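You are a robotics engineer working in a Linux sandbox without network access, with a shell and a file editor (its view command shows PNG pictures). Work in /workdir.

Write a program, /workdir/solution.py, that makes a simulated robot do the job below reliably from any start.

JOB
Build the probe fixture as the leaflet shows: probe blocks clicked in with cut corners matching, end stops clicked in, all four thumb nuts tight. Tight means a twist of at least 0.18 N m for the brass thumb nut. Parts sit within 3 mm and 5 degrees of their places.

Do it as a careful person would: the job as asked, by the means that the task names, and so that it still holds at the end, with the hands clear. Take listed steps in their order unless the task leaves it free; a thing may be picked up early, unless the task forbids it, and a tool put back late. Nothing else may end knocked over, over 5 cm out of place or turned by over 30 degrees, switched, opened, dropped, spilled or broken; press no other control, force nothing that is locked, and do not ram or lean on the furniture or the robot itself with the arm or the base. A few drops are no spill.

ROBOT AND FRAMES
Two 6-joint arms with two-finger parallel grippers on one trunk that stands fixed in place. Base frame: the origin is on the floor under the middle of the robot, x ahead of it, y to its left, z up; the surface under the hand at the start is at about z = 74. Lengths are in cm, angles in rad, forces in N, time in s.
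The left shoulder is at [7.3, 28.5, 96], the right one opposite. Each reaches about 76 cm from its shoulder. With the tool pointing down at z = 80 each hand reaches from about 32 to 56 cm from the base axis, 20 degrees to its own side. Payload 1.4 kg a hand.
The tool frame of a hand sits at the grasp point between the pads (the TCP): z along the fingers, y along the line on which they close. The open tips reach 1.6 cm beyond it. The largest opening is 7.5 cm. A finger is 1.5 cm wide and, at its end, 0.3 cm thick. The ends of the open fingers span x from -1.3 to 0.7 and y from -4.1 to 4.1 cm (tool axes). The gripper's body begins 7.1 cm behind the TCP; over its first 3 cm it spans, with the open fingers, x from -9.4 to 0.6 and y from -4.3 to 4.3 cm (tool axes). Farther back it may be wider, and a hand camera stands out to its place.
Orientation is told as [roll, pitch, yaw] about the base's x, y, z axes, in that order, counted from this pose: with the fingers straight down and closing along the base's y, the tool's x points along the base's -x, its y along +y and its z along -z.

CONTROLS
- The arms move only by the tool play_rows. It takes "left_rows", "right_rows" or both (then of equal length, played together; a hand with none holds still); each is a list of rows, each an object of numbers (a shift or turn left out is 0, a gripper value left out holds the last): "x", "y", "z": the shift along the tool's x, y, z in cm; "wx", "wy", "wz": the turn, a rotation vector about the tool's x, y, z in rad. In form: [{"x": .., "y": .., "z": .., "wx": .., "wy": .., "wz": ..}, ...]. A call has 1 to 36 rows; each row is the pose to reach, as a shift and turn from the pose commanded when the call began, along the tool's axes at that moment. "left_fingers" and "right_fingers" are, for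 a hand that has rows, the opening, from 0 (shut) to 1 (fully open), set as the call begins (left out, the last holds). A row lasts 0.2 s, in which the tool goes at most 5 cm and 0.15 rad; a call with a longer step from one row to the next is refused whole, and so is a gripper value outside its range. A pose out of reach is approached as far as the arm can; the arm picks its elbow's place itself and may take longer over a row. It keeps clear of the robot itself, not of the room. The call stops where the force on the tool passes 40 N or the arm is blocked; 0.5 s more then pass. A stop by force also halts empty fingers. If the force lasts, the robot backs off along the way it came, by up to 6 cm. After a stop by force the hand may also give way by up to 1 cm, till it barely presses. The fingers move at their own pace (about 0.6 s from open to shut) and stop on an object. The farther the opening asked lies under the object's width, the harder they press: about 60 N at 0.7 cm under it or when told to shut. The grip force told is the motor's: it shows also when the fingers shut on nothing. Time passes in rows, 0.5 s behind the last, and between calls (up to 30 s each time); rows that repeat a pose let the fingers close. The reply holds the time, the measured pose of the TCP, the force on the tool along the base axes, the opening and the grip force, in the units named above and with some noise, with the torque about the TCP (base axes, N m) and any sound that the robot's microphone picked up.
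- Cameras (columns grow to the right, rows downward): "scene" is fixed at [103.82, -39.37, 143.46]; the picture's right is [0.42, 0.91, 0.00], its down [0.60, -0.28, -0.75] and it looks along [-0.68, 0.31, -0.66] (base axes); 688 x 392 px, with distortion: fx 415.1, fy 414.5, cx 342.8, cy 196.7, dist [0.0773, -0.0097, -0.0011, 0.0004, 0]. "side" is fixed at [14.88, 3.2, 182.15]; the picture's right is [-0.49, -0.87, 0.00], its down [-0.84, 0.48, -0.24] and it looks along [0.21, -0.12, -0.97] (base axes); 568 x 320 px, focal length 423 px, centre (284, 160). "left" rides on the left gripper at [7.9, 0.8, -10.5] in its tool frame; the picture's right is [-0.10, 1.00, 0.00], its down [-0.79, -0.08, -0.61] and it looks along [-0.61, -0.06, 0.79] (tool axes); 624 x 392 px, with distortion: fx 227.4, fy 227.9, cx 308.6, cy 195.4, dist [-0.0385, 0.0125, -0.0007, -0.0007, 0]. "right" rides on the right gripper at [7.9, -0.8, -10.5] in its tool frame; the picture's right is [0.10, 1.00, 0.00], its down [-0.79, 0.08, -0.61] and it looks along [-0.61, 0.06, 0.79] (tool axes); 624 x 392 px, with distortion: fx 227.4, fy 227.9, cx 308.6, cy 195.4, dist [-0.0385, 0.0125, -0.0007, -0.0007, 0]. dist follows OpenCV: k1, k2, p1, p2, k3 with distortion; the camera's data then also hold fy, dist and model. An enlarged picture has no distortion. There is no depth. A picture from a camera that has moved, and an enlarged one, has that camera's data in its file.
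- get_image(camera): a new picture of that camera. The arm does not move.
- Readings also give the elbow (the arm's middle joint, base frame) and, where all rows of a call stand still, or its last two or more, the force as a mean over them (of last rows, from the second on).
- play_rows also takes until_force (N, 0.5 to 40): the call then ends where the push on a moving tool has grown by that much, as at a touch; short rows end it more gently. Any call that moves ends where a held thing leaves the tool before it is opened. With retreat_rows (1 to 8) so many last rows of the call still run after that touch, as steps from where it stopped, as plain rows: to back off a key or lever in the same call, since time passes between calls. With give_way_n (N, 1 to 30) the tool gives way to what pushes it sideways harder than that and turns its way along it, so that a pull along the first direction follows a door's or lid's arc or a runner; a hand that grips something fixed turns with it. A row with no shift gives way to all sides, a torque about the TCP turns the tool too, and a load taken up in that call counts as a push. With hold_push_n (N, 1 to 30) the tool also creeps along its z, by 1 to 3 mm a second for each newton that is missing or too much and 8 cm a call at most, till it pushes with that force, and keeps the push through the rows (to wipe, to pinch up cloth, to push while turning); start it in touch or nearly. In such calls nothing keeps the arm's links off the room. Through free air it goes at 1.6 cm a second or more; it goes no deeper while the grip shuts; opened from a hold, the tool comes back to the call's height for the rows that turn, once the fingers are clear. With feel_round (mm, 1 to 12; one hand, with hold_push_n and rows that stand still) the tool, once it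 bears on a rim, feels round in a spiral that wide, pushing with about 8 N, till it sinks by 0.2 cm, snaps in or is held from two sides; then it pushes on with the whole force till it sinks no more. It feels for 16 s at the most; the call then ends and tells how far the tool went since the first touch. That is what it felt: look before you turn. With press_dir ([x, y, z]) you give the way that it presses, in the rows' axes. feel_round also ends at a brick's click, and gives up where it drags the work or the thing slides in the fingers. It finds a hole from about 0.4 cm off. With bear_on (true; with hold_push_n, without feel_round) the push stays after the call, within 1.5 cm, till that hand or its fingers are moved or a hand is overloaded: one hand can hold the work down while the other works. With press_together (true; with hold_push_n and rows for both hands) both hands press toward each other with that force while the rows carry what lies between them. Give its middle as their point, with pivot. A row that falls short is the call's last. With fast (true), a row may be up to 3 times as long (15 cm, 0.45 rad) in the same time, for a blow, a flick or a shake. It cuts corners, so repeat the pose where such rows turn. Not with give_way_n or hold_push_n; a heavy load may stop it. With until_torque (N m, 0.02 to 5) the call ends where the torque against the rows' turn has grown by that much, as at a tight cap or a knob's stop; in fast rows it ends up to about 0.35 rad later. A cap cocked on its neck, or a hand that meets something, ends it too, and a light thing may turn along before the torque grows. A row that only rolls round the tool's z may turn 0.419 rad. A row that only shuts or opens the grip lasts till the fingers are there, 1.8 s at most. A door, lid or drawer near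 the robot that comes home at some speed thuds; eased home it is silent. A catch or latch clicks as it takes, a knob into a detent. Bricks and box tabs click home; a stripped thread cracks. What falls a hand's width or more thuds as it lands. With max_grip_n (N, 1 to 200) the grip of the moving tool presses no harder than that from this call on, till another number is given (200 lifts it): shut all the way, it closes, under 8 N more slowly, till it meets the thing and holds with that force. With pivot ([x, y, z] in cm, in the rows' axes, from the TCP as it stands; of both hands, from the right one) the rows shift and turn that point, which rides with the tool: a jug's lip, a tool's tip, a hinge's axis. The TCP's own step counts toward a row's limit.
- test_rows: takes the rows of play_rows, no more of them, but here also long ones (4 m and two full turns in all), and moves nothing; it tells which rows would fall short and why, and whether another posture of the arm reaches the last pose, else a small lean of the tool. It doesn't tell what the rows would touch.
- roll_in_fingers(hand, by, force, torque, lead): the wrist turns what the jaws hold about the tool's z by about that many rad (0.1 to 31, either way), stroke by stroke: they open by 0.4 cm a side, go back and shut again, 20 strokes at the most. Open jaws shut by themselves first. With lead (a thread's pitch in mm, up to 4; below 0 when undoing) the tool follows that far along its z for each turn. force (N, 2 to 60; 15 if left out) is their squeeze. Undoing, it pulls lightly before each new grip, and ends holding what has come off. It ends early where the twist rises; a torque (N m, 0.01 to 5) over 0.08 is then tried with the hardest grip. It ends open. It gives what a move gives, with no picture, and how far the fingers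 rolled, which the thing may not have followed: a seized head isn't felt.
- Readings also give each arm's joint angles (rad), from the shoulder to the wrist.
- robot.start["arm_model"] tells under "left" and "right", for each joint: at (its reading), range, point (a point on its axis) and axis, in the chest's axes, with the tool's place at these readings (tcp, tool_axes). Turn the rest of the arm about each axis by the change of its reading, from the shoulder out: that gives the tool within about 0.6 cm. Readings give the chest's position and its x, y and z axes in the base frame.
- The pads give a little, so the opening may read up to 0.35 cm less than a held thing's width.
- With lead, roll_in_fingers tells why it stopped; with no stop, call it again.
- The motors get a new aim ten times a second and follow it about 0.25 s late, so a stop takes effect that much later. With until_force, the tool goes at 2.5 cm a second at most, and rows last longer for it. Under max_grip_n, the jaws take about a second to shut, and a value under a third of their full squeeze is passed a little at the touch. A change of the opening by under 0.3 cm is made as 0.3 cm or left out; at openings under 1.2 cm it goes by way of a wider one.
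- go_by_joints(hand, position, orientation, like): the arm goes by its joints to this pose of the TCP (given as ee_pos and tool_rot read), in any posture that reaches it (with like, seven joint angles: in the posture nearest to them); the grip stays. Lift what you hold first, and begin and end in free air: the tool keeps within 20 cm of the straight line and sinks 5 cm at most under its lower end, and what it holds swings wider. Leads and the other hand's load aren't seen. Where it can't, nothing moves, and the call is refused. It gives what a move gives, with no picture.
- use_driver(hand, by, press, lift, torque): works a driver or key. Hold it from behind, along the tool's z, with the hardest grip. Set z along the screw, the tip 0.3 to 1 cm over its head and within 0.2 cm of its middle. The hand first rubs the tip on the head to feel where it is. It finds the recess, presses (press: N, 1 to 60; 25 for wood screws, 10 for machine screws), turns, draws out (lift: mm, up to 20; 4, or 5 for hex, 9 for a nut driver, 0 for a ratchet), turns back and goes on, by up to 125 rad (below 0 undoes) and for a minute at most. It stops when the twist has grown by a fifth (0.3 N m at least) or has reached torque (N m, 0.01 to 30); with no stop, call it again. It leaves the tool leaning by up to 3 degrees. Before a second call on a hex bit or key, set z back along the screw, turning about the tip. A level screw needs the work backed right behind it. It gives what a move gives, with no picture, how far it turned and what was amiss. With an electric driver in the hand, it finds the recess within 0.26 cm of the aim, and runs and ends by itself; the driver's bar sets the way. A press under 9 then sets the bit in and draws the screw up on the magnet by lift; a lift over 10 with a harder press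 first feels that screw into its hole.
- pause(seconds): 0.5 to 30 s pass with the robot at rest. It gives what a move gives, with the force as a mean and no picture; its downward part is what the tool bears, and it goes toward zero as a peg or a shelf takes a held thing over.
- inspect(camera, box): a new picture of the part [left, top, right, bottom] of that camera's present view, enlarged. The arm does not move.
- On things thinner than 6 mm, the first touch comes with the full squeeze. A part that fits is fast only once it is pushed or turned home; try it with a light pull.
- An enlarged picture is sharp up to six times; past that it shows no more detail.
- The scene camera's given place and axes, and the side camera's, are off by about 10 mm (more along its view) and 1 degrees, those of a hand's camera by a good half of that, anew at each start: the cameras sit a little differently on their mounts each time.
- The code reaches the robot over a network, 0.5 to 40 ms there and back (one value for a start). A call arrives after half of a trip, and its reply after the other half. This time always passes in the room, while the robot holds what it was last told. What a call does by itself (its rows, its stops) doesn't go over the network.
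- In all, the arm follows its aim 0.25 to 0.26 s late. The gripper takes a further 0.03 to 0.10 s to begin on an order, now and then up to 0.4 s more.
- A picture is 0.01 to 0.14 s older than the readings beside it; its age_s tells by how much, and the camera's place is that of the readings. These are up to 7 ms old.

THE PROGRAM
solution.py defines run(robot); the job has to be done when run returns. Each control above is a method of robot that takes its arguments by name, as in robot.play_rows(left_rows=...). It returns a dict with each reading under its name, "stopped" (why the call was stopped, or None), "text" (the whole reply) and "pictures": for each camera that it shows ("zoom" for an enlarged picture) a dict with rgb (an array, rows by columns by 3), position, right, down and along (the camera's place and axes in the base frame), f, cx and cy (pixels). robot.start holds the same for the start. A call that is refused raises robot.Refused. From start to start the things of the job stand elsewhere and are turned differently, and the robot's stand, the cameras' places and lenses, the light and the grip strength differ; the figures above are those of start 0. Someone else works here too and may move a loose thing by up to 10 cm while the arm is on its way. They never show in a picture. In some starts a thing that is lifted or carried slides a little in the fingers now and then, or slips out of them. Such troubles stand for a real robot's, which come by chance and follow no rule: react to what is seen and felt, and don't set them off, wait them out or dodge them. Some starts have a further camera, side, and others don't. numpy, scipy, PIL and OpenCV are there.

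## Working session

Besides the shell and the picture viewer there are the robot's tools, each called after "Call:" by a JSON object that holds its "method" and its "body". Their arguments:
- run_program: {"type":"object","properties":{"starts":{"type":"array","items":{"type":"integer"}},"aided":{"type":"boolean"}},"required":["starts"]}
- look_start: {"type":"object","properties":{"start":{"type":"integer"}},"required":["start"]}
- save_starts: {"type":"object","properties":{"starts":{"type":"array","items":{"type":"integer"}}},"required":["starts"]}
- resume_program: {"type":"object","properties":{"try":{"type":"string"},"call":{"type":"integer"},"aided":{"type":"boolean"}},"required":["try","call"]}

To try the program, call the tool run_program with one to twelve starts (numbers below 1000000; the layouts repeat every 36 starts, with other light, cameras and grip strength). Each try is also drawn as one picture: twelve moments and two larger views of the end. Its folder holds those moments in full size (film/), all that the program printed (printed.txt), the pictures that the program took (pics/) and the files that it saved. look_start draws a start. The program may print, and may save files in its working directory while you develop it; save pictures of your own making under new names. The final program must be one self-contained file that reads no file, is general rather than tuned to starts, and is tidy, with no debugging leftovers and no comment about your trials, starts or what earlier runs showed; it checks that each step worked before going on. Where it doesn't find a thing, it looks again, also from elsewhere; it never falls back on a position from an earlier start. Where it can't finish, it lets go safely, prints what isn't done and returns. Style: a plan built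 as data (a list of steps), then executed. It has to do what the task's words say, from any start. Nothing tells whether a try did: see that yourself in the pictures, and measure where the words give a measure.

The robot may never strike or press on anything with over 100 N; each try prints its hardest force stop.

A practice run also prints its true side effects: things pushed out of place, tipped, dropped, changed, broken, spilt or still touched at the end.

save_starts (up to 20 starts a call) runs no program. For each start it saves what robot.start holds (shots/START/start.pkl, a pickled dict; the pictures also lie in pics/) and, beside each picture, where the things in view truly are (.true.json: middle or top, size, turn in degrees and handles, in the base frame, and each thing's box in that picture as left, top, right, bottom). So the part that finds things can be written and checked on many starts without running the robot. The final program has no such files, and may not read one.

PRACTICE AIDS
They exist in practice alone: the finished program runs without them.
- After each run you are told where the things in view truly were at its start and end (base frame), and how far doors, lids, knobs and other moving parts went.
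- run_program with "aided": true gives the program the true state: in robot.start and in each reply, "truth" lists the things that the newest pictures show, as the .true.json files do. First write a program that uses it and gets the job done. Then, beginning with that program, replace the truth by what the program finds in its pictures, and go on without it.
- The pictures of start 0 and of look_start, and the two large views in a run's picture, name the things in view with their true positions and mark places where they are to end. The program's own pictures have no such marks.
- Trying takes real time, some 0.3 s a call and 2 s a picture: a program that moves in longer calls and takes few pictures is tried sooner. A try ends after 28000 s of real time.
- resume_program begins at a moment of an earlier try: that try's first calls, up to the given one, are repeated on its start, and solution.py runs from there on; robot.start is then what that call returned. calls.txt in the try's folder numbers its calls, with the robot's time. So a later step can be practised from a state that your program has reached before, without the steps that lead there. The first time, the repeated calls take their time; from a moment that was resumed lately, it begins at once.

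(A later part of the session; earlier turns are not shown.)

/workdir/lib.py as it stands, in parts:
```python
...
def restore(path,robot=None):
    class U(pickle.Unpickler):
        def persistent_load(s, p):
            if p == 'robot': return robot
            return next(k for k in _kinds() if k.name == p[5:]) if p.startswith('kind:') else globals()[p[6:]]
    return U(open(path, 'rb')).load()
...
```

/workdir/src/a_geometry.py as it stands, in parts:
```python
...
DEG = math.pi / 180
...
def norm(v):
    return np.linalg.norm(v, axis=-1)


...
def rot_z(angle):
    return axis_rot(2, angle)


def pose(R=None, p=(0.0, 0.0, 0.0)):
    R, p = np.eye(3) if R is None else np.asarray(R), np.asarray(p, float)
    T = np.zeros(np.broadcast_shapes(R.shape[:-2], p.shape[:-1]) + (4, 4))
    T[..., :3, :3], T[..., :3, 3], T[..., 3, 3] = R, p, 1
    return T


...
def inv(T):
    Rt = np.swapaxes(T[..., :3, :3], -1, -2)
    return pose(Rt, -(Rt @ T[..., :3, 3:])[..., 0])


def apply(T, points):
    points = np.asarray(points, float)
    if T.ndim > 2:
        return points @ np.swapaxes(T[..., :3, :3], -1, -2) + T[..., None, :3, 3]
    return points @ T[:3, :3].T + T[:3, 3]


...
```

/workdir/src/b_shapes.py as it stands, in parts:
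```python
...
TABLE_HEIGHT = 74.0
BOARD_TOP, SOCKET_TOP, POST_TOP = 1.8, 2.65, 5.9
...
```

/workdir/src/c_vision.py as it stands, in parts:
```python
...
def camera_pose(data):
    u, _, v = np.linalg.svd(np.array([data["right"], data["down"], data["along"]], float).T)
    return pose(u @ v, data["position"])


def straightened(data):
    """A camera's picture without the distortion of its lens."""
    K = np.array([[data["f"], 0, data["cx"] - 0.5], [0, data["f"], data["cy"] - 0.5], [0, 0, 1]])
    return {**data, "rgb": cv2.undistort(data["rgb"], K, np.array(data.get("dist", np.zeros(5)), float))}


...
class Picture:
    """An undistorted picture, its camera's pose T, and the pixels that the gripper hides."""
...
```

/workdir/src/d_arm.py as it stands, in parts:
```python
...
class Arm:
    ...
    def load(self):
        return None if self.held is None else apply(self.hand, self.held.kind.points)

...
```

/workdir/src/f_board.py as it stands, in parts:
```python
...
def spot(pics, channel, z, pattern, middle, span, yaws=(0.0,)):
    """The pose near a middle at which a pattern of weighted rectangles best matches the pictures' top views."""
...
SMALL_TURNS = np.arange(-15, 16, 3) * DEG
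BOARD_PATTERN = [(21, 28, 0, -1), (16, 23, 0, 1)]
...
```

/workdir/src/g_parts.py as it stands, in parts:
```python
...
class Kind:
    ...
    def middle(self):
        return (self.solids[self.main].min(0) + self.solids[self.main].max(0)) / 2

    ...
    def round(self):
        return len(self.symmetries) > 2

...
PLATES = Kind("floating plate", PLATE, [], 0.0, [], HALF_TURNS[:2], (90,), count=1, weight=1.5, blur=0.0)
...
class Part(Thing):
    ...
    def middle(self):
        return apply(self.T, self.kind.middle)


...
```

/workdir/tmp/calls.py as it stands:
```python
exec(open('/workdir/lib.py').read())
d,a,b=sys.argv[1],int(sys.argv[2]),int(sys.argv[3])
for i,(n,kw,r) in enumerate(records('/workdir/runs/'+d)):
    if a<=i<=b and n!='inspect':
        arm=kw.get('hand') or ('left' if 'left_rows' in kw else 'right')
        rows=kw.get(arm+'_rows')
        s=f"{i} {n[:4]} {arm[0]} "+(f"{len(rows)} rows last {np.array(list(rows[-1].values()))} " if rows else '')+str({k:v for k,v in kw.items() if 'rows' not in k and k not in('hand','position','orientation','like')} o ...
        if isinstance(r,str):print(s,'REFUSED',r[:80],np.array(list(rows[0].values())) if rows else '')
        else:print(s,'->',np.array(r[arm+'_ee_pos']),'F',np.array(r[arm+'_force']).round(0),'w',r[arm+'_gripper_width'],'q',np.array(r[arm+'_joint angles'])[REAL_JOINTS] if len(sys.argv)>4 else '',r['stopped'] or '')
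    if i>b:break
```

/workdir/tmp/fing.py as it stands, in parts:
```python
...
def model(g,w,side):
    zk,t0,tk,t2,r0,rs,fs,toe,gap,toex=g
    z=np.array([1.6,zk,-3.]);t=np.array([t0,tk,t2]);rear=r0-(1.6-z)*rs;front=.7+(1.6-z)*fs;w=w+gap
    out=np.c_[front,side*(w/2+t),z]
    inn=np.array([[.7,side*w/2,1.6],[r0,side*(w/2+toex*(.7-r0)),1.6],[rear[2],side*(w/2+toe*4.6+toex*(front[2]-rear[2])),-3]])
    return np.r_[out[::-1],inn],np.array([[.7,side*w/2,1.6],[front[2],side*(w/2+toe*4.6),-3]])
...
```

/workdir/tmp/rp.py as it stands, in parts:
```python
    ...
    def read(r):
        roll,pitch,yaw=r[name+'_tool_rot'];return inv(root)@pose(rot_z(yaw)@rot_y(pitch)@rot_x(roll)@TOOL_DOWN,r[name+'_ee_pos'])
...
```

```bash
cd /workdir && cat > tmp/t.py <<'E'
exec(open('/workdir/lib.py').read())
def log(*a):pass
for r in sorted(glob.glob('runs/03[12]_start*')):
    s=int(r.split('start')[1])
    if not os.path.exists(r+'/snap_0.pkl'):continue
    c=restore(r+'/snap_0.pkl')
    tr=json.load(open(f'shots/{s}/pics/000_scene.true.json'))['things']
    P=np.array([t['centre'] for t in tr]);N=[t['name'] for t in tr]
    B=inv(c.trunk.T)
    A=[];Bt=[]
    for p in c.things:
        if isinstance(p,Part) and p.kind is not PLATES:
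            w=apply(B,p.middle);d=norm((P-w)[:,:2])+np.array([0 if p.kind.name.split()[-1] in n else 99 for n in N]);k=d.argmin()
            if d[k]<4.5:A.append(p.middle[:2]);Bt.append(P[k,:2])
    M,inl=cv2.estimateAffinePartial2D(np.array(A),np.array(Bt),ransacReprojThreshold=.6)
    tb=M[:,2];yaw=math.degrees(math.atan2(M[1,0],M[0,0]))
    st=pickle.load(open(f'shots/{s}/start.pkl','rb'))
    pics = [Picture(straightened(data), camera_pose(data)) for data in st["pictures"].values()]
    board = spot(pics, "board", TABLE_HEIGHT + BOARD_TOP, BOARD_PATTERN, (48, 4), (18, 18), SMALL_TURNS[3:-3])
    T=pose(rot_z(yaw*DEG),(*tb,74))
    print(s,tb,round(yaw,1),'scale %.3f'%norm(M[:,0]),inl.sum(),'| scene',board[:2,3]-tb,'| mount err R',apply(T,c.arms[1].model.mount[:3,3])-c.arms[1].root[:3,3],'L',apply(T,c.arms[0].model.mount[:3,3])-c.arms[0].root[:3,3], c.arms[1].model.x[12:18]/DEG)
E
OMP_NUM_THREADS=1 python3 tmp/t.py
```

```text
12 [55.01 -2.02] -0.1 scale 0.997 15 | scene [-0.21 -1.18] | mount err R [ 0.21 -0.42 -0.35] L [ 2.51 -0.19 -0.33] [-0.    0.12 -0.11  0.93 -0.91  3.8 ]
14 [44.8   2.84] 0.5 scale 0.992 15 | scene [ 0.   -0.04] | mount err R [-0.88  0.03  0.11] L [-1.42 -0.66  0.61] [-0.    0.21 -0.61 -1.8   1.31 -2.25]
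19 [50.01  2.94] -0.1 scale 1.001 14 | scene [-0.41 -0.14] | mount err R [ 0.01  0.46 -0.13] L [ 0.6   0.04 -0.21] [ 0.    0.06  0.25  0.05  2.24 -1.91]
2 [45.01  7.95] 0.0 scale 0.996 13 | scene [-0.21  0.05] | mount err R [-0.07  0.02  0.18] L [ 1.12 -0.52 -0.07] [ 0.   -0.88  0.63 -0.8   0.02  0.78]
21 [40.02 -2.04] -0.1 scale 1.003 15 | scene [-0.42 -1.96] | mount err R [ 0.05 -0.13  0.06] L [ 1.17 -0.04 -0.4 ] [ 0.    0.74  0.6  -0.3  -2.37 -1.99]
24 [49.87  7.99] 0.5 scale 0.998 15 | scene [0.53 0.41] | mount err R [ 1.47 -0.45  0.14] L [-0.38 -0.53  0.36] [-0.   -0.23  0.59  2.81 -1.62  1.94]
5 [44.91 -7.14] 0.1 scale 0.996 15 | scene [-0.91 -0.86] | mount err R [ 0.31 -0.19  0.4 ] L [ 0.01 -0.47  0.35] [ 0.   -0.15  0.71 -0.34 -0.56 -1.93]
0 [44.9  -2.06] 0.3 scale 0.995 15 | scene [-0.1   1.66] | mount err R [ 1.16 -0.26 -0.37] L [-0.85 -0.26  0.06] [ 0.   -0.   -0.49  2.98  1.63  1.38]
18 [44.93 12.97] 0.2 scale 0.999 15 | scene [-0.93 -0.97] | mount err R [ 1.59 -0.54 -0.09] L [-0.38  0.4  -0.06] [-0.   -0.22  0.42  3.17 -2.91  2.89]
20 [50.01 -2.06] -0.1 scale 0.995 14 | scene [ 1.19 -1.14] | mount err R [ 1.29  0.37 -0.16] L [ 0.8  -0.07  0.15] [ 0.   -0.32 -0.35  3.78  3.03 -1.15]
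28 [40.01 12.86] -0.1 scale 0.998 14 | scene [-0.01  0.34] | mount err R [ 0.05 -0.21  0.23] L [ 0.04 -0.16  0.05] [-0.   -0.66  0.95 -0.77 -0.13  2.41]
31 [40.06  7.67] -0.3 scale 0.989 15 | scene [-0.86  1.53] | mount err R [ 2.02 -0.25 -0.4 ] L [-0.52 -0.06  0.34] [ 0.    0.11  0.02  5.01  1.45 -1.68]
33 [40.02  7.97] 0.1 scale 1.002 15 | scene [-0.02  1.23] | mount err R [ 2.08  0.21 -0.6 ] L [ 1.27 -0.18 -0.03] [ 0.   -0.62  0.1   4.82 -0.3  -2.51]
```

```bash
cd /workdir && grep -hE "CPU|DONE" runs/032_start0/log.txt | cut -c1-90 | paste - - | cut -c1-150; grep -c . runs/032_start0/calls.txt; awk '{print $3}' runs/032_start0/calls.txt | sort | uniq -c | sort -rn | head -5; head -5 runs/032_start0/calls.txt | cut -c1-200
```

```text
[90 143s] CPU 23 wall 238	[135 197s] DONE click in the green probe block
[135 197s] CPU 26 wall 346	[211 281s] DONE click in the blue probe block
[211 281s] CPU 29 wall 514	[250 329s] DONE click in the yellow probe block
[250 329s] CPU 34 wall 610	[328 419s] DONE click in the red probe block
[328 419s] CPU 37 wall 794	[366 492s] DONE put a spring on the far left post
[366 492s] CPU 62 wall 914	[407 551s] DONE put a spring on the far right post
[407 551s] CPU 68 wall 1013	[460 626s] DONE put a spring on the near left post
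[460 626s] CPU 78 wall 1140	[492 676s] DONE put a spring on the near right post
[492 676s] CPU 91 wall 1214	[519 708s] DONE lay the floating plate on the springs
[519 708s] CPU 92 wall 1269	[620 1017s] DONE tighten a thumb nut on the far left post
[620 1017s] CPU 96 wall 2021	[753 1348s] DONE tighten a thumb nut on the far right post
[753 1348s] CPU 113 wall 2786	[881 1678s] DONE tighten a thumb nut on the near left post
[881 1678s] CPU 122 wall 3692	
1032
   1032 s
1 2.0 s play_rows
2 3.8 s play_rows
3 3.8 s inspect
4 5.3 s play_rows
5 5.3 s inspect
```

```bash
cd /workdir && ./lg 032_start0 380 1100 "marks|SNAP|CPU|lifted|heat|fingers (left|right)|displacement" | head -230
```

```text
383 down [0.38 0.12 -0.39]
384 gripped 1.32 1.4 [-0.34 -0.33 -0.97]
386 see spring [-0.1 -0.04 -0.17 -0.01 0. -0.] m 0.33 n 6 fill 0.87
386 goal 0.2 [0.29 0.4 0.4] lean 15 slack 0.44
395 above [-0.06 0.24 -0.19] [-0.63 -0.02 44.4]
397 touched [0. 0.] [-0.51 0.43 35.63]
399 lowered [-0.12 1.89 32.37]
401 lowered [0.29 0.85 29.57]
403 lowered [0.48 0.69 2.73]
407 see spring [0.22 -0.83 0.23 -0.17 -0.53 -0.02] m 0.43 n 28 fill 0.84
407 DONE put a spring on the far right post
413 identify spring 2 [-10.29 -44.63 1.15] up [0. -0. 1.] yaw 0 m 0.61 fill 0.77 score 6.8 gap -0.15
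413 pick spring right cost 0.7 open 3.2 lean 7 rest None
416 see spring [0.27 -0.62 -0.09 -0.12 -0.1 -0.17] m 0.44 n 32 fill 0.90
420 down [1.13 0.11 0.]
421 gripped 1.35 1.4 [1.04 0.74 -1.3]
423 see spring [2.06 -0. 0.86 -0. -0.14 -0.] m 0.50 n 10 fill 0.90
423 goal 0.4 [0.35 0.4 0.4] lean 7 slack 0.30
432 above [0.03 0.1 -0.1] [-0.18 0.16 46.26]
434 touched [0. 0.] [-1.69 0.48 38.01]
442 above [0.03 -0.01 0.04] [-0.78 -0.15 43.98]
444 touched [0. 0.] [-0.74 2.24 39.07]
452 above [0.08 -0.07 -0.04] [0.22 -0.34 44.4]
454 touched [1.3 0.] [-0.87 0.86 37.25]
456 lowered [-1.17 -0.59 -0.74]
460 see spring [-1.56 0.44 -0.13 -0.08 0.03 -0.08] m 0.36 n 18 fill 0.86
460 DONE put a spring on the near left post
466 identify spring 2 [-18.01 -27.96 1.48] up [-0. -0. 1.] yaw 0 m 0.38 fill 0.76 score 5.5 gap 0.18
466 pick spring right cost 0.7 open 3.2 lean 7 rest None
469 see spring [-4.7 -1.42 -0.04 0.05 -0.02 0.06] m 0.60 n 43 fill 0.88
473 down [1.15 -0.09 0.2]
474 gripped 1.32 1.4 [0.55 0.68 -0.41]
476 see spring [1.67 0.05 0.94 0.01 -0.12 0.] m 0.60 n 12 fill 0.91
476 goal 0.2 [0.3 0.4 0.4] lean 7 slack 0.44
484 above [0.37 0.04 0.4] [0.17 1.06 46.93]
486 touched [0. 0.] [-1.41 -0.52 36.37]
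488 lowered [-1.1 -0.33 0.34]
492 see spring [-0.31 -2.22 -0.83 -1.19 -0.32 -0.26] m 0.58 n 28 fill 0.92
492 DONE put a spring on the near right post
492 pick floating plate left cost 0.5 open 3.2 lean 15 rest None
496 refit floating plate 1.0 249 [-5.48 26.82 0.02 0.08 -0.09 -152.73]
496 see floating plate [1.97 1.36 0.1 0.07 0.04 0.] m 1.00 n 249 fill 1.00
500 down [0.43 -0.54 -0.08]
501 gripped 1.39 1.35 [0.31 -0.65 -0.09]
503 refit floating plate 0.98 235 [-5.87 27.08 4.25 -0.72 0.42 -152.43]
503 see floating plate [0.05 -0.47 0.12 -0.07 -0.25 0.2] m 0.98 n 235 fill 1.00
503 SLID [0.39 0.06 -0.24 0.19 0.07 -0.26]
503 goal 0.3 [0.4 0.4 0.4] lean 15 slack 0.30
506 refit floating plate 0.96 230 [-0.18 0.25 8.49 -0.66 0.96 -178.96]
506 see floating plate [-0.03 -0.05 0.03 0.02 0.01 0.01] m 0.96 n 230 fill 1.00
506 SLID [0.05 0.02 -0.04 -0.01 -0.02 -0.01]
510 refit floating plate 0.96 232 [-0.03 0.07 6.75 -0.38 0.57 -178.87]
510 see floating plate [0. 0.01 -0.01 0.01 -0.03 -0.02] m 0.96 n 232 fill 1.00
510 SLID [-0. 0.01 0.01 0.03 -0.01 0.01]
511 above [-0.36 -0.24 0.09] [-0.67 0.35 20.06]
513 touched [0. 0.] [0.48 1.68 4.96]
515 lowered [0.08 -0.42 -0.61]
519 refit floating plate 0.93 221 [0.09 0.02 4.34 -0.01 0.17 -178.99]
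519 see floating plate [-0.9 -0.17 -0.65 -0.11 -0. 0.08] m 0.93 n 221 fill 1.00
519 DONE lay the floating plate on the springs
519 pick thumb nut right cost 3.1 open 4.4 lean 30 rest None
523 see thumb nut [-1.28 1.77 0.28 -0.13 -0.02 -0.18] m 0.90 n 105 fill 0.93
527 down [-0.27 -0.01 0.83]
528 gripped 2.48 2.56 [-0.37 0.59 0.14]
530 see thumb nut [0.26 -0.08 0.49 0.04 0.07 0.] m 0.85 n 75 fill 0.94
530 arc 13
540 above [0.26 0.36 -0.02] [-0.27 0.48 10.43]
542 touched [0. 0.] [-0.74 -1.63 5.99]
543 first stroke [1.54 2.28 5.85]
545 pull 0.19
547 run down left 26 lean 15
551 see thumb nut [-0.3 -0.79 1.09 1.57 -0.92 0.] m 0.88 n 95 fill 0.96
556 stroke 0 0.8 None [1.79 3.37 -1.9] [0.05 -0.04 0.09 0.17 -0.93 -0.32] [0.05, -0.15, 0.04]
562 stroke 1 0.73 None [1.29 2.66 -1.95] [-0.01 0.02 -0.04 0.26 -0.81 -0.43] [0.17, 0.07, 0.04]
568 stroke 2 0.67 None [1.79 2.23 1.42] [-0.05 0.4 -0.01 0.19 -0.88 -0.68] [0.08, 0.13, 0.04]
574 stroke 3 0.6 None [1.19 1.86 -1.64] [-0.05 0.06 -0.05 0.26 -0.69 -0.21] [-0.1, -0.13, -0.07]
579 stroke 4 0.54 None [1.08 1.43 -0.41] [-0.06 -0.19 0.73 -0.33 -0.58 -0.41] [0.03, 0.0, 0.0]
584 stroke 5 0.47 None [1.8 2.22 -0.49] [0.07 0.75 -1.13 1.13 -0.52 -0.59] [0.18, 0.15, 0.08]
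589 stroke 6 0.41 None [2.3 2.54 0.44] [0.1 0.13 0.3 0.06 -0.61 -0.39] [0.02, 0.07, 0.09]
594 stroke 7 0.34 None [2.12 2.88 -1.62] [0.08 0.16 -0.23 0.51 -0.73 -0.4] [0.2, 0.23, 0.03]
600 stroke 8 0.28 None [1.21 2.58 -2.49] [0.08 -0.08 0.04 0.18 -0.53 -0.15] [-0.09, -0.29, 0.02]
605 stroke 9 0.21 None [1.63 1.78 -2.62] [-0.01 0.21 -0.56 0.85 -0.61 -0.44] [0.03, 0.25, 0.06]
610 stroke 10 0.15 None [1.61 3.61 -2.38] [0.2 -0.09 0.07 0.09 -0.55 0.09] [-0.05, -0.28, 0.09]
615 stopped stopped in row 17 (left hand): the torque grew by the amount asked; the commanded pose is now the measured one []
616 stroke 11 0.08 stopped in row 17 (left hand): the torque grew by the amount asked; the commanded pose is now the measured one [-0.02 2.61 -2.1] [-
620 see thumb nut [-1.18 0.4 0.83 -0.34 -1.13 0.2] m 0.87 n 92 fill 0.95
620 DONE tighten a thumb nut on the far left post
626 identify thumb nut 2 [-8.67 -15.71 2.23] up [-0. 0. 1.] yaw 1 m 0.66 fill 0.87 score 10.2 gap 0.06
626 pick thumb nut right cost 1.3 open 4.4 lean 8 rest None
630 see thumb nut [-0.46 0.07 1.27 -0.04 -0.35 -0.01] m 0.79 n 83 fill 0.90
635 down [0.9 0.41 -0.43]
636 gripped 2.48 2.56 [0.4 0.41 -1.12]
638 see thumb nut [-0.39 -0.02 1.55 -0.03 1.01 -0.] m 0.76 n 57 fill 0.92
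638 SLID [-0.18 -0.01 -1.56 0.03 1.01 -0.]
639 arc 2
639 TROUBLE tighten a thumb nut on the far right post - the nut can't be turned the way it is held
653 identify thumb nut 2 [-10.07 -22.73 2.41] up [0. -0. 1.] yaw -2 m 0.75 fill 0.92 score 11.4 gap 0.24
653 pick thumb nut right cost 1.3 open 4.4 lean 7 rest None
656 see thumb nut [-2.18 0.04 1.28 -0.11 -0.27 0.06] m 0.82 n 87 fill 0.91
660 down [0.12 -0.01 -0.5]
661 gripped 2.48 2.56 [-0.56 0.36 -0.94]
663 see thumb nut [-0.94 0. 0.63 0.01 -0.77 0.] m 0.65 n 49 fill 0.90
663 arc 31
671 above [0.14 0.31 -0.03] [-0.4 -0.27 11.71]
673 touched [0. 0.] [0.38 -0.35 6.23]
674 first stroke [1.33 -1.98 5.82]
676 pull 0.11
679 run down right 31 lean 8
682 see thumb nut [0.88 -0.29 1.01 0.9 0.57 0.] m 0.90 n 93 fill 0.94
688 stroke 0 0.8 None [-0.16 1.25 -3.] [-0.03 -0.68 0.15 0.63 -0.35 0.46] [-0.06, 0.08, 0.07]
695 stroke 1 0.72 None [-0.55 0.65 -2.88] [0.02 -0.69 0.19 0.39 -0.35 0.2] [-0.03, -0.08, 0.07]
703 stroke 2 0.64 None [-0.76 1.03 -1.73] [-0.03 -0.45 0.02 0.44 -0.33 0.05] [0.0, -0.08, 0.07]
711 stroke 3 0.57 None [-0.45 1.52 -3.47] [-0.03 -0.72 0.11 0.62 -0.21 0.22] [-0.09, 0.0, 0.06]
719 stroke 4 0.49 None [-0.06 0.67 -1.67] [0.11 -0.7 0.49 0.2 -0.19 0.58] [-0.08, -0.27, 0.05]
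726 stroke 5 0.41 None [-0.05 1.93 -0.82] [-0.05 -0.68 0.65 0.03 -0.21 0.14] [-0.09, 0.15, 0.07]
734 stroke 6 0.33 None [-0.14 0.72 -1.79] [0.05 -0.71 0.49 0.14 -0.3 0.29] [-0.05, 0.1, -0.02]
742 stroke 7 0.25 None [0.04 1.61 -1.88] [0.03 -0.6 0.24 0.46 -0.06 -0.] [-0.07, 0.15, 0.02]
748 stopped stopped in row 29 (right hand): the torque grew by the amount asked; the commanded pose is now the measured one []
749 stroke 8 0.18 stopped in row 29 (right hand): the torque grew by the amount asked; the commanded pose is now the measured one [0.56 0.41 -2.52] [-
753 see thumb nut [-0.4 -0.01 1.42 -0.24 -1.26 0.07] m 0.93 n 96 fill 0.95
753 DONE tighten a thumb nut on the far right post
759 identify thumb nut 2 [-6.8 -27.83 2.31] up [-0. -0. 1.] yaw 1 m 0.76 fill 0.91 score 11.2 gap 0.13
759 pick thumb nut right cost 1.5 open 4.4 lean 7 rest None
762 see thumb nut [0.31 0.19 -0.21 0.02 0.11 0.07] m 0.85 n 88 fill 0.87
766 down [-0.48 0.28 -0.01]
767 gripped 2.51 2.56 [-2.37 0.27 -2.47]
769 see thumb nut [0.75 0.08 1.09 0.04 -0.19 0.] m 0.71 n 55 fill 0.84
769 arc 30
777 above [0.52 -0.05 0.19] [0.11 -0.87 12.99]
779 touched [0. 0.] [0.48 -0.07 7.44]
780 first stroke [-0.82 -2.28 7.73]
782 pull 0.8
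787 see thumb nut [0.63 0.05 -0.53 0. 0.47 -0.] m 0.60 n 46 fill 0.95
788 above [0.16 -0.1 -0.04] [-0.68 -0.69 11.25]
790 touched [0. 0.] [-0.98 -0.49 8.74]
791 first stroke [0.38 -0.37 8.41]
793 pull 0.04
796 run down right 30 lean 8
799 see thumb nut [0.9 -0.62 0.91 0.21 1.33 0.] m 0.85 n 89 fill 0.95
805 stroke 0 0.8 None [-0.84 0.14 1.65] [0.05 -0.29 0.52 -0.19 -0.35 0.6] [0.06, -0.14, 0.02]
813 stroke 1 0.72 None [-1.31 0.21 -2.21] [0.1 -0.64 0.26 0.28 -0.07 0.87] [0.2, -0.24, 0.04]
821 stroke 2 0.65 None [-1.97 0.86 -2.67] [-0.02 -0.63 0.13 0.35 -0.07 0.4] [0.11, 0.01, 0.06]
829 stroke 3 0.57 None [-1.5 0.38 0.38] [-0.01 -0.12 -0.11 0.32 -0.26 0.26] [-0.15, 0.11, 0.07]
837 stroke 4 0.5 None [-1.29 0.49 1.47] [-0.01 -0.43 0.74 -0.39 -0.32 0.53] [-0.05, -0.07, 0.03]
845 stroke 5 0.42 None [-0.91 -0.91 -0.46] [0.22 -0.32 0.05 0.13 -0.07 0.46] [-0.08, -0.02, 0.13]
853 stroke 6 0.35 None [-1.23 0.8 2.97] [0.05 0.25 -0.22 0.45 -0.11 0.74] [0.05, -0.02, 0.1]
861 stroke 7 0.27 None [-1.17 0.74 -0.82] [0.04 -0.37 0.08 0.37 -0.13 0.3] [-0.16, 0.13, 0.03]
869 stroke 8 0.2 None [-0.87 -0.33 0.01] [0.15 -0.54 0.58 -0.18 -0.18 0.91] [0.2, -0.27, 0.05]
876 stopped stopped in row 15 (right hand): the torque grew by the amount asked; the commanded pose is now the measured one []
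877 stroke 9 0.12 stopped in row 15 (right hand): the torque grew by the amount asked; the commanded pose is now the measured one [-0.44 0.62 -1.53] [
881 see thumb nut [0.77 -0.77 1.77 1.46 0.16 0.59] m 0.87 n 91 fill 0.95
881 DONE tighten a thumb nut on the near left post
887 identify thumb nut 2 [-12.71 3.02 1.72] up [0. 0. 1.] yaw 0 m 0.82 fill 0.93 score 11.8 gap 0.24
887 pick thumb nut right cost 1.2 open 4.4 lean 0 rest None
890 see thumb nut [-0.35 0.09 1.78 0.15 -0.25 0.11] m 0.89 n 85 fill 0.95
894 down [0.53 0.32 0.18]
895 gripped 2.48 2.56 [-0.71 -0.42 -2.01]
897 see thumb nut [1.76 -0.04 0.7 -0.03 1.01 0.] m 0.58 n 41 fill 0.95
897 SLID [-2.12 -0.02 -0.7 0.04 1.01 -0.]
898 arc 31
906 above [0.19 0.1 0.24] [0.04 0.4 13.52]
908 touched [0. 0.] [-0.24 0.84 10.82]
909 first stroke [1.04 -1.32 10.83]
911 pull 0.06
914 run down right 33 lean 8
917 see thumb nut [1.02 -0.38 1.45 0.43 0.62 -0.] m 0.90 n 97 fill 0.95
922 stroke 0 0.8 None [0.2 -0.45 -2.2] [0.14 -0.67 0.19 0.14 0.05 0.84] [-0.05, -0.01, 0.04]
929 stroke 1 0.72 None [0.47 -1.51 -1.8] [0.19 -0.64 0.35 -0.21 -0.21 0.64] [-0.15, 0.06, 0.07]
937 stroke 2 0.63 None [0.39 -0.11 -0.4] [0.02 -0.61 0.67 -0.58 -0.14 0.81] [0.08, -0.18, 0.03]
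944 stroke 3 0.55 None [0.61 -1.27 -0.48] [0.22 -0.37 0.23 -0.12 -0.1 0.79] [-0.16, -0.14, 0.05]
951 stroke 4 0.47 None [0.3 -1.5 -1.58] [0.08 -0.61 0.43 -0.33 -0.44 0.88] [-0.08, -0.2, 0.03]
959 stroke 5 0.38 None [0.42 -1.09 -1.18] [0.06 -0.53 0.38 -0.29 -0.36 0.61] [-0.14, -0.14, 0.07]
966 stroke 6 0.3 None [0.21 -1.77 0.17] [0.15 -0.25 0.33 -0.5 -0.36 0.59] [-0.16, -0.14, 0.02]
973 stroke 7 0.22 None [0.24 -1.32 -0.63] [0.05 -0.31 0.2 -0.23 -0.4 0.37] [-0.18, 0.14, 0.09]
980 stopped stopped in row 7 (right hand): the torque grew by the amount asked; the commanded pose is now the measured one []
981 stroke 8 0.13 stopped in row 7 (right hand): the torque grew by the amount asked; the commanded pose is now the measured one [0.34 -0.79 -0.5] [-0
985 see thumb nut [0.86 -1.46 2.65 0.48 0.23 -0.16] m 0.81 n 88 fill 0.93
985 TROUBLE tighten a thumb nut on the near right post - the thumb nut doesn't sit in its place
987 run down right 33 lean 8
990 see thumb nut [0.49 1.04 0.35 0.08 -0.1 -0.] m 0.88 n 95 fill 0.93
995 stopped stopped in row 3 (right hand): the torque grew by the amount asked; the commanded pose is now the measured one []
996 stroke 0 0.3 stopped in row 3 (right hand): the torque grew by the amount asked; the commanded pose is now the measured one [0.63 -0.65 -0.74] [0.
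1000 see thumb nut [1.16 -0.45 2.53 0.47 0.15 0.39] m 0.90 n 97 fill 0.93
1000 TROUBLE tighten a thumb nut on the near right post - the thumb nut doesn't sit in its place
1002 run down right 33 lean 8
1005 see thumb nut [0.13 0.12 0.24 0.28 -0.06 -0.] m 0.89 n 96 fill 0.93
1010 stopped stopped in row 3 (right hand): the torque grew by the amount asked; the commanded pose is now the measured one []
1011 stroke 0 0.28 stopped in row 3 (right hand): the torque grew by the amount asked; the commanded pose is now the measured one [-0.65 0.48 0.11] [0
1015 see thumb nut [1.09 -0.45 2.49 0.36 0.28 0.84] m 0.90 n 97 fill 0.93
1015 TROUBLE tighten a thumb nut on the near right post - the thumb nut doesn't sit in its place
1017 run down right 33 lean 8
1020 see thumb nut [0.18 0.01 0.35 0.1 -0.07 0.03] m 0.90 n 97 fill 0.92
1024 stopped stopped in row 3 (right hand): the torque grew by the amount asked; the commanded pose is now the measured one []
1025 stroke 0 0.28 stopped in row 3 (right hand): the torque grew by the amount asked; the commanded pose is now the measured one [0.04 0.91 -3.86] [0
1029 see thumb nut [1. -0.59 2.38 0.36 0.22 -0.14] m 0.90 n 97 fill 0.93
1029 TROUBLE tighten a thumb nut on the near right post - the thumb nut doesn't sit in its place
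```

```bash
cd /workdir && for r in runs/032_start*; do echo "== $r"; awk '/DONE click in the red/{exit} {print}' $r/log.txt | grep -E "touched|goal|DONE|TROUBLE|heard" | sed -E 's/ +/ /g; s/\[ /\[/g; s/ \]/\]/g; s/ probe block//; s/^\[([0-9]+) [0-9]+s\]//; s/touched//; s/click in the//; s/goal [0-9.]+ \[[^]]*\]/\nG/' | tr '\n' ' ' | sed 's/ G /\nG /g' | cut -c1-420; echo; done
```

```text
== runs/032_start0
 
G lean 21 slack 0.66   [0. 0.] [-0.15 -0.17 1.76]  heard snap  DONE  green  
G lean 0 slack 0.36   [0. 0.] [-1.02 2.14 7.01]   [0. 0.] [-0.07 0.93 7.87]   [1.3 0.] [0.65 1.07 6.96]   [-1.3 0.] [-0.76 1.16 7.5]   [0. 1.3] [-0.38 2.25 7.91]   [0. -1.3] [-0.98 -0.44 1.98]  heard snap  DONE  blue  
G lean 8 slack 0.32   [0. 0.] [-0.31 -1.01 1.19]  heard snap  DONE  yellow  
G lean 15 slack 0.32   [0. 0.] [0.76 1.53 6.41]   [0. 0.] [-0.43 0.47 6.83]   [1.3 0.] [0.91 0.39 7.06]   [-1.3 0.] [-2.05 -0.77 7.4]   [0. 1.3] [1.09 2.37 6.03]   [0. -1.3] [0.18 -1.89 1.48]  heard snap 

== runs/032_start18
 
G lean 23 slack 0.28   [0. 0.] [-1.77 0.56 0.71]  heard snap  DONE  green  
G lean 30 slack 0.30   [0. 0.] [0.64 -1.34 0.71]  heard snap  DONE  blue  
G lean 0 slack 0.37   [0. 0.] [-0.41 -0.89 5.67]   [0. 0.] [-0.17 -0.64 4.77]   [1.3 0.] [0.19 0.5 4.14]   [-1.3 0.] [-0.91 -4.05 6.69]   [0. 1.3] [-0. -0.19 4.6]   [0. -1.3] [-0.14 -2.17 6.5]  TROUBLE  yellow - the yellow probe block doesn't go into its socket  
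G lean 5 slack 0.35   [0. 0.] [2.36 -0.35 7.58]   [0. 0.] [-1.01 -1.63 7.28]   [1.3 0.] [1.18 -1.94 7.56]   [-1.3 0.] [-1.7 -2.24 7.2]   [0. 1.3] [-0.23 -1.32 7.87]   [0. -1.3] [0.02 -2.37 7.5]  TROUBLE  yellow - the yellow probe block doesn't go into its socket  
G lean 8 slack 0.41   [0. 0.] [-0.65 -0.94 7.37]   [0. 0.] [-1.29 -2.64 7.8]   [1.3 0.] [0.31 -2.95 7.5]   [-1.3 0.] [1.21 -0.46 7.72]   [0. 1.3] [-1.41 -0.74 7.27]   [0. -1.3] [0.28 -1.38 7.3]  TROUBLE  yellow - the yellow probe block doesn't go into its socket  
G lean 8 slack 0.41   [0. 0.] [-0.59 0.44 2.16]  heard snap  DONE  yellow  
G lean 45 slack 0.29   [0. 0.] [-0.06 -0.57 4.2]   [0. 0.] [-0.4 0.12 0.75]  heard snap 

== runs/032_start20
 
G lean 8 slack 0.41   [0. 0.] [0.89 0.12 1.17]  heard snap  DONE  green  
G lean 8 slack 0.30   [0. 0.] [0.12 -1.54 2.29]  heard snap  DONE  blue  
G lean 23 slack 0.30   [0. 0.] [-0.92 1.9 6.18]   [0. 0.] [1.67 1.13 6.89]   [1.3 0.] [1.69 1.48 6.32]   [-1.3 0.] [0.04 -2.06 1.84]  heard snap  DONE  yellow  
G lean 30 slack 0.29   [0. 0.] [-0.27 -0.42 5.63]   [0. 0.] [0.02 -1.18 1.03]  heard snap  heard pop  heard snap 

== runs/032_start28
 
G lean 15 slack 0.29   [0. 0.] [-0.22 -0.91 1.9]  heard snap  DONE  green  
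G lean 23 slack 0.31   [0. 0.] [-1.22 1.48 1.56]  heard snap  DONE  blue  
G lean 15 slack 0.69   [0. 0.] [0.36 -0.06 1.63]  heard snap  DONE  yellow  
G lean 30 slack 0.19   [0. 0.] [-0.18 -0. 1.32]  heard snap 

== runs/032_start31
 
G lean 0 slack 0.36   [0. 0.] [-0.19 -1.06 0.53]  heard snap  DONE  green  
G lean 7 slack 0.29   [0. 0.] [-0.68 0.17 1.67]  heard snap  DONE  blue  
G lean 8 slack 0.51   [0. 0.] [-0.85 -0.59 1.55]  heard snap  DONE  yellow  
G lean 15 slack 0.21   [0. 0.] [-0.17 0.67 -0.95]  heard snap  TROUBLE  red - the red probe block doesn't sit in its place  TROUBLE  red - the red probe block is not where it was  heard pop  
G lean 8 slack 0.45   [0. 0.] [0.35 -0.99 6.53]   [0. 0.] [0.32 -1.4 6.61]   [1.3 0.] [1.67 -1.04 6.62]   [-1.3 0.] [-0.51 0.17 6.73]   [0. 1.3] [-1.69 0.57 6.54]   [0. -1.3] [0.55 -2.1 6.11]  TROUBLE  red - the red probe block doesn't go into its socket  
G lean 7 slack 0.16   [0. 0.] [-0.27 0.48 1.53]  heard snap  TROUBLE  red - the red probe block doesn't sit in its place 

== runs/032_start33
 TROUBLE  green - no way was found to take a green probe block to its place  TROUBLE  green - no way was found to take a green probe block to its place  TROUBLE  green - no way was found to take a green probe block to its place  TROUBLE  green - no way was found to take a green probe block to its place 
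```

```bash
cd /workdir && sed -n '688,712p' runs/032_start0/calls.txt | tr '\n' ';'; echo; python3 tmp/calls.py 032_start0 695 704 | cut -c1-260; ./lg 032_start18 300 900 "marks|SNAP|CPU|lifted|heat|fingers (left|right)|displacement|above|down|key" | awk '/DONE click in the red/{f=1} f' | head -90
```

```text
688 1139.3 s play_rows;689 1140.3 s play_rows;690 1148.2 s play_rows;691 1150.1 s play_rows;692 1151.3 s play_rows;693 1152.4 s play_rows;694 1162.2 s play_rows;695 1164.1 s play_rows;696 1165.0 s play_rows;697 1172.8 s play_rows;698 1174.7 s play_rows;699 1176.2 s play_rows;700 1177.5 s play_rows;701 1178.7 s play_rows;702 1188.4 s play_rows;703 1190.4 s play_rows;704 1191.3 s play_rows;705 1199.0 s play_rows;706 1201.0 s play_rows;707 1202.5 s play_rows;708 1203.8 s play_rows;709 1205.0 s play_rows;710 1214.3 s play_rows;711 1216.2 s play_rows;712 1217.2 s play_rows;
695 play r 7 rows last [ 0.43  0.12 -0.08  0.07  0.01  0.54] {'until_torque': 0.28} -> [ 50.62 -10.44  81.97] F [-2. -1. -0.] w 2.48 q  
696 play r 1 rows last [0. 0. 0. 0. 0. 0.] {'right_fingers': 0.5066666666666666} -> [ 50.64 -10.4   82.02] F [ 4.  1. -0.] w 3.8 q  
697 play r 36 rows last [-0.18  0.21  0.25  0.39  0.01  2.87]  -> [ 50.82 -10.65  81.89] F [ 5.  3. -0.] w 3.8 q  
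698 play r 7 rows last [ 0.32 -0.08 -0.09 -0.07  0.01 -0.54]  -> [ 50.89 -10.56  81.71] F [ 2.  1. -1.] w 3.8 q  
699 play r 5 rows last [-0.12 -0.15  0.21  0.   -0.    0.  ]  -> [ 50.87 -10.51  81.8 ] F [-1. -1. -1.] w 3.8 q  
700 play r 1 rows last [0. 0. 0. 0. 0. 0.] {'max_grip_n': 35, 'right_fingers': 0.0} -> [ 50.84 -10.54  81.95] F [-3. -1.  0.] w 2.44 q  
701 play r 3 rows last [-0.08 -0.03  0.14 -0.   -0.    0.01]  -> [ 50.85 -10.51  81.96] F [-1. -2. -0.] w 2.44 q  
702 play r 36 rows last [-0.03  0.31 -0.4  -0.4  -0.   -2.88] {'until_torque': 0.28} -> [ 50.71 -10.61  81.99] F [ 0. -0.  1.] w 2.44 q  
703 play r 7 rows last [ 0.43  0.12 -0.08  0.07  0.01  0.54] {'until_torque': 0.28} -> [ 50.6  -10.4   82.01] F [-0. -1. -0.] w 2.44 q  
704 play r 1 rows last [0. 0. 0. 0. 0. 0.] {'right_fingers': 0.5066666666666666} -> [ 50.6  -10.42  81.98] F [ 2.  1. -1.] w 3.86 q  
530 DONE click in the red
530 pick spring right cost 6.6 open 3.2 lean 0 rest [-13. -43. 0. 0. 0. 0.]
534 see spring [-0.12 2.23 -0.03 -0.25 -0.06 0.06] m 0.65 n 47 fill 0.83
539 gripped 1.35 1.4 [-0.66 -0.15 -1.38]
541 see spring [0.93 0.01 0.56 -0. -0.12 -0.] m 0.33 n 6 fill 0.91
553 identify spring 2 [-13.05 -43.01 1.21] up [-0. 0. 1.] yaw -3 m 0.63 fill 0.88 score 7.7 gap -0.09
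553 pick spring left cost 3.6 open 3.2 lean 45 rest None
557 see spring [2.69 0.03 -0.28 0. -0.01 0.02] m 0.32 n 23 fill 0.79
564 gripped 1.32 1.4 [5. -1.03 -1.15]
566 see spring [0.37 -0.01 1.17 -0.01 0.07 0.] m 0.27 n 7 fill 0.89
566 TROUBLE put a spring on the far left post - the spring doesn't sit in the fingers as it should
581 identify spring 2 [-11.16 9.06 1.06] up [0. -0. 1.] yaw -4 m 0.61 fill 0.85 score 7.3 gap -0.24
581 pick spring left cost 0.7 open 3.2 lean 7 rest None
584 see spring [-2.49 -1.94 -0.11 -0.14 0.02 0.] m 0.46 n 33 fill 0.88
591 gripped 1.32 1.4 [1.46 -0.03 -1.45]
593 see spring [0.98 -0.05 -0.37 0.03 -0.77 -0.] m 0.50 n 11 fill 0.88
593 goal 0.2 [0.3 0.4 0.29] lean 8 slack 0.30
605 touched [0. 0.] [9.32 -2.89 38.64]
613 touched [0. 0.] [5.96 -2.49 36.74]
615 lowered [16.05 -6.57 -2.33]
619 see spring [-1.54 -0.51 -0.39 0.04 -0.11 -0.] m 0.00 n 0 fill 0.00
619 TROUBLE put a spring on the far left post - the spring doesn't sit in its place
627 identify spring 2 [-15.33 -10.17 1.14] up [-0.05 -0.02 1.] yaw 1 m 0.59 fill 0.80 score 6.1 gap -0.20
627 pick spring left cost 4.2 open 3.2 lean 3 rest None
630 see spring [0.89 -3.29 0.3 -0.15 0.05 0.06] m 0.38 n 27 fill 0.78
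637 gripped 1.3 1.4 [2.82 0.54 -0.73]
639 see spring [0.79 -0.08 0.65 -0.01 -0.13 -0.] m 0.50 n 12 fill 0.86
639 goal 1.3 [-0.01 0.28 0.4] lean 0 slack 0.43
642 see spring [-2.21 -0.03 -1.8 -0.02 -0.08 -0.] m 0.31 n 11 fill 0.88
642 SLID [2.25 -0.02 1.79 0.02 -0.08 0.]
652 touched [0. 0.] [6.89 1.96 40.61]
661 touched [0. 0.] [5.34 -0.82 40.46]
671 touched [1.3 0.] [6.33 -0.81 39.97]
680 touched [-1.3 0.] [0.66 0.07 39.47]
690 touched [0. 1.3] [0.81 0.66 39.74]
700 touched [0. -1.3] [6.68 -1.65 40.3]
710 touched [1.69 1.69] [6.53 1.69 40.11]
720 touched [-1.69 -1.69] [2.61 -2.77 40.96]
730 touched [1.69 -1.69] [6.47 -2.48 40.78]
740 touched [-1.69 1.69] [0.81 1.08 40.8]
741 TROUBLE put a spring on the far left post - the spring doesn't go over the posts
756 identify spring 2 [-10.43 -47.4 1.01] up [-0. -0. 1.] yaw 2 m 0.57 fill 0.81 score 6.9 gap -0.30
756 pick spring right cost 7.2 open 3.2 lean 0 rest [-13. -11. 0. 0. 0. 0.]
759 see spring [1.47 3.03 -0.03 -0.13 -0.02 -0.15] m 0.52 n 37 fill 0.81
764 gripped 1.32 1.4 [-1.57 -1.24 -1.]
766 see spring [1.44 -0.06 0.14 0. -0.06 0.] m 0.44 n 7 fill 0.93
778 identify spring 2 [-13.09 -11.2 1.11] up [0. 0. 1.] yaw 3 m 0.49 fill 0.77 score 6.2 gap -0.20
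778 pick spring left cost 4.2 open 3.2 lean 0 rest None
782 see spring [0.12 0.58 -0.08 0.19 -0.07 -0.14] m 0.39 n 28 fill 0.80
789 gripped 1.3 1.4 [2.44 0.65 -1.85]
791 see spring [2.67 -0.06 2. -0.01 -0.16 -0.] m 0.59 n 10 fill 0.88
791 SLID [-2.59 -0.07 -2.01 0.01 -0.16 0.]
792 goal 1.4 [-0.03 0.27 0.4] lean 0 slack 0.48
804 touched [0. 0.] [5.82 -0.04 41.74]
814 touched [0. 0.] [1.42 -0.23 38.92]
824 touched [1.3 0.] [6.26 -0.01 41.97]
834 touched [-1.3 0.] [2.33 -0.86 41.21]
844 touched [0. 1.3] [2.18 1.27 36.68]
846 lowered [1.8 -1.26 27.02]
848 lowered [1.01 -1.47 15.31]
850 lowered [0.77 -1.15 13.81]
854 see spring [0.18 0.54 0.17 -1.83 -0.31 -0.02] m 0.54 n 22 fill 0.75
854 DONE put a spring on the far left post
860 identify spring 2 [5.86 9.2 2.92] up [0. -0. 1.] yaw -11 m 0.58 fill 0.72 score 4.6 gap -0.18
860 pick spring left cost 5.6 open 3.2 lean 15 rest None
863 see spring [0.85 -0.06 0.05 -0.07 0. -0.] m 0.66 n 21 fill 0.93
870 gripped 1.35 1.4 [2.94 1.15 -2.07]
872 see spring [-0.58 -0.04 -0.65 -0.01 -0.01 0.] m 0.13 n 4 fill 0.97
872 TROUBLE put a spring on the far right post - the spring doesn't sit in the fingers as it should
886 identify spring 2 [-12.77 44.84 1.17] up [-0. -0. 1.] yaw 4 m 0.54 fill 0.86 score 7.0 gap -0.13
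886 pick spring left cost 0.8 open 3.2 lean 7 rest None
889 see spring [-1.08 -0.23 0.39 -0.1 0.2 -0.36] m 0.68 n 49 fill 0.86
896 gripped 1.35 1.4 [2.63 -0.72 -0.43]
898 see spring [1.53 -0.02 0.65 -0. -0.13 -0.] m 0.53 n 10 fill 0.90
898 goal 0.3 [0.31 0.4 0.4] lean 8 slack 0.27
```

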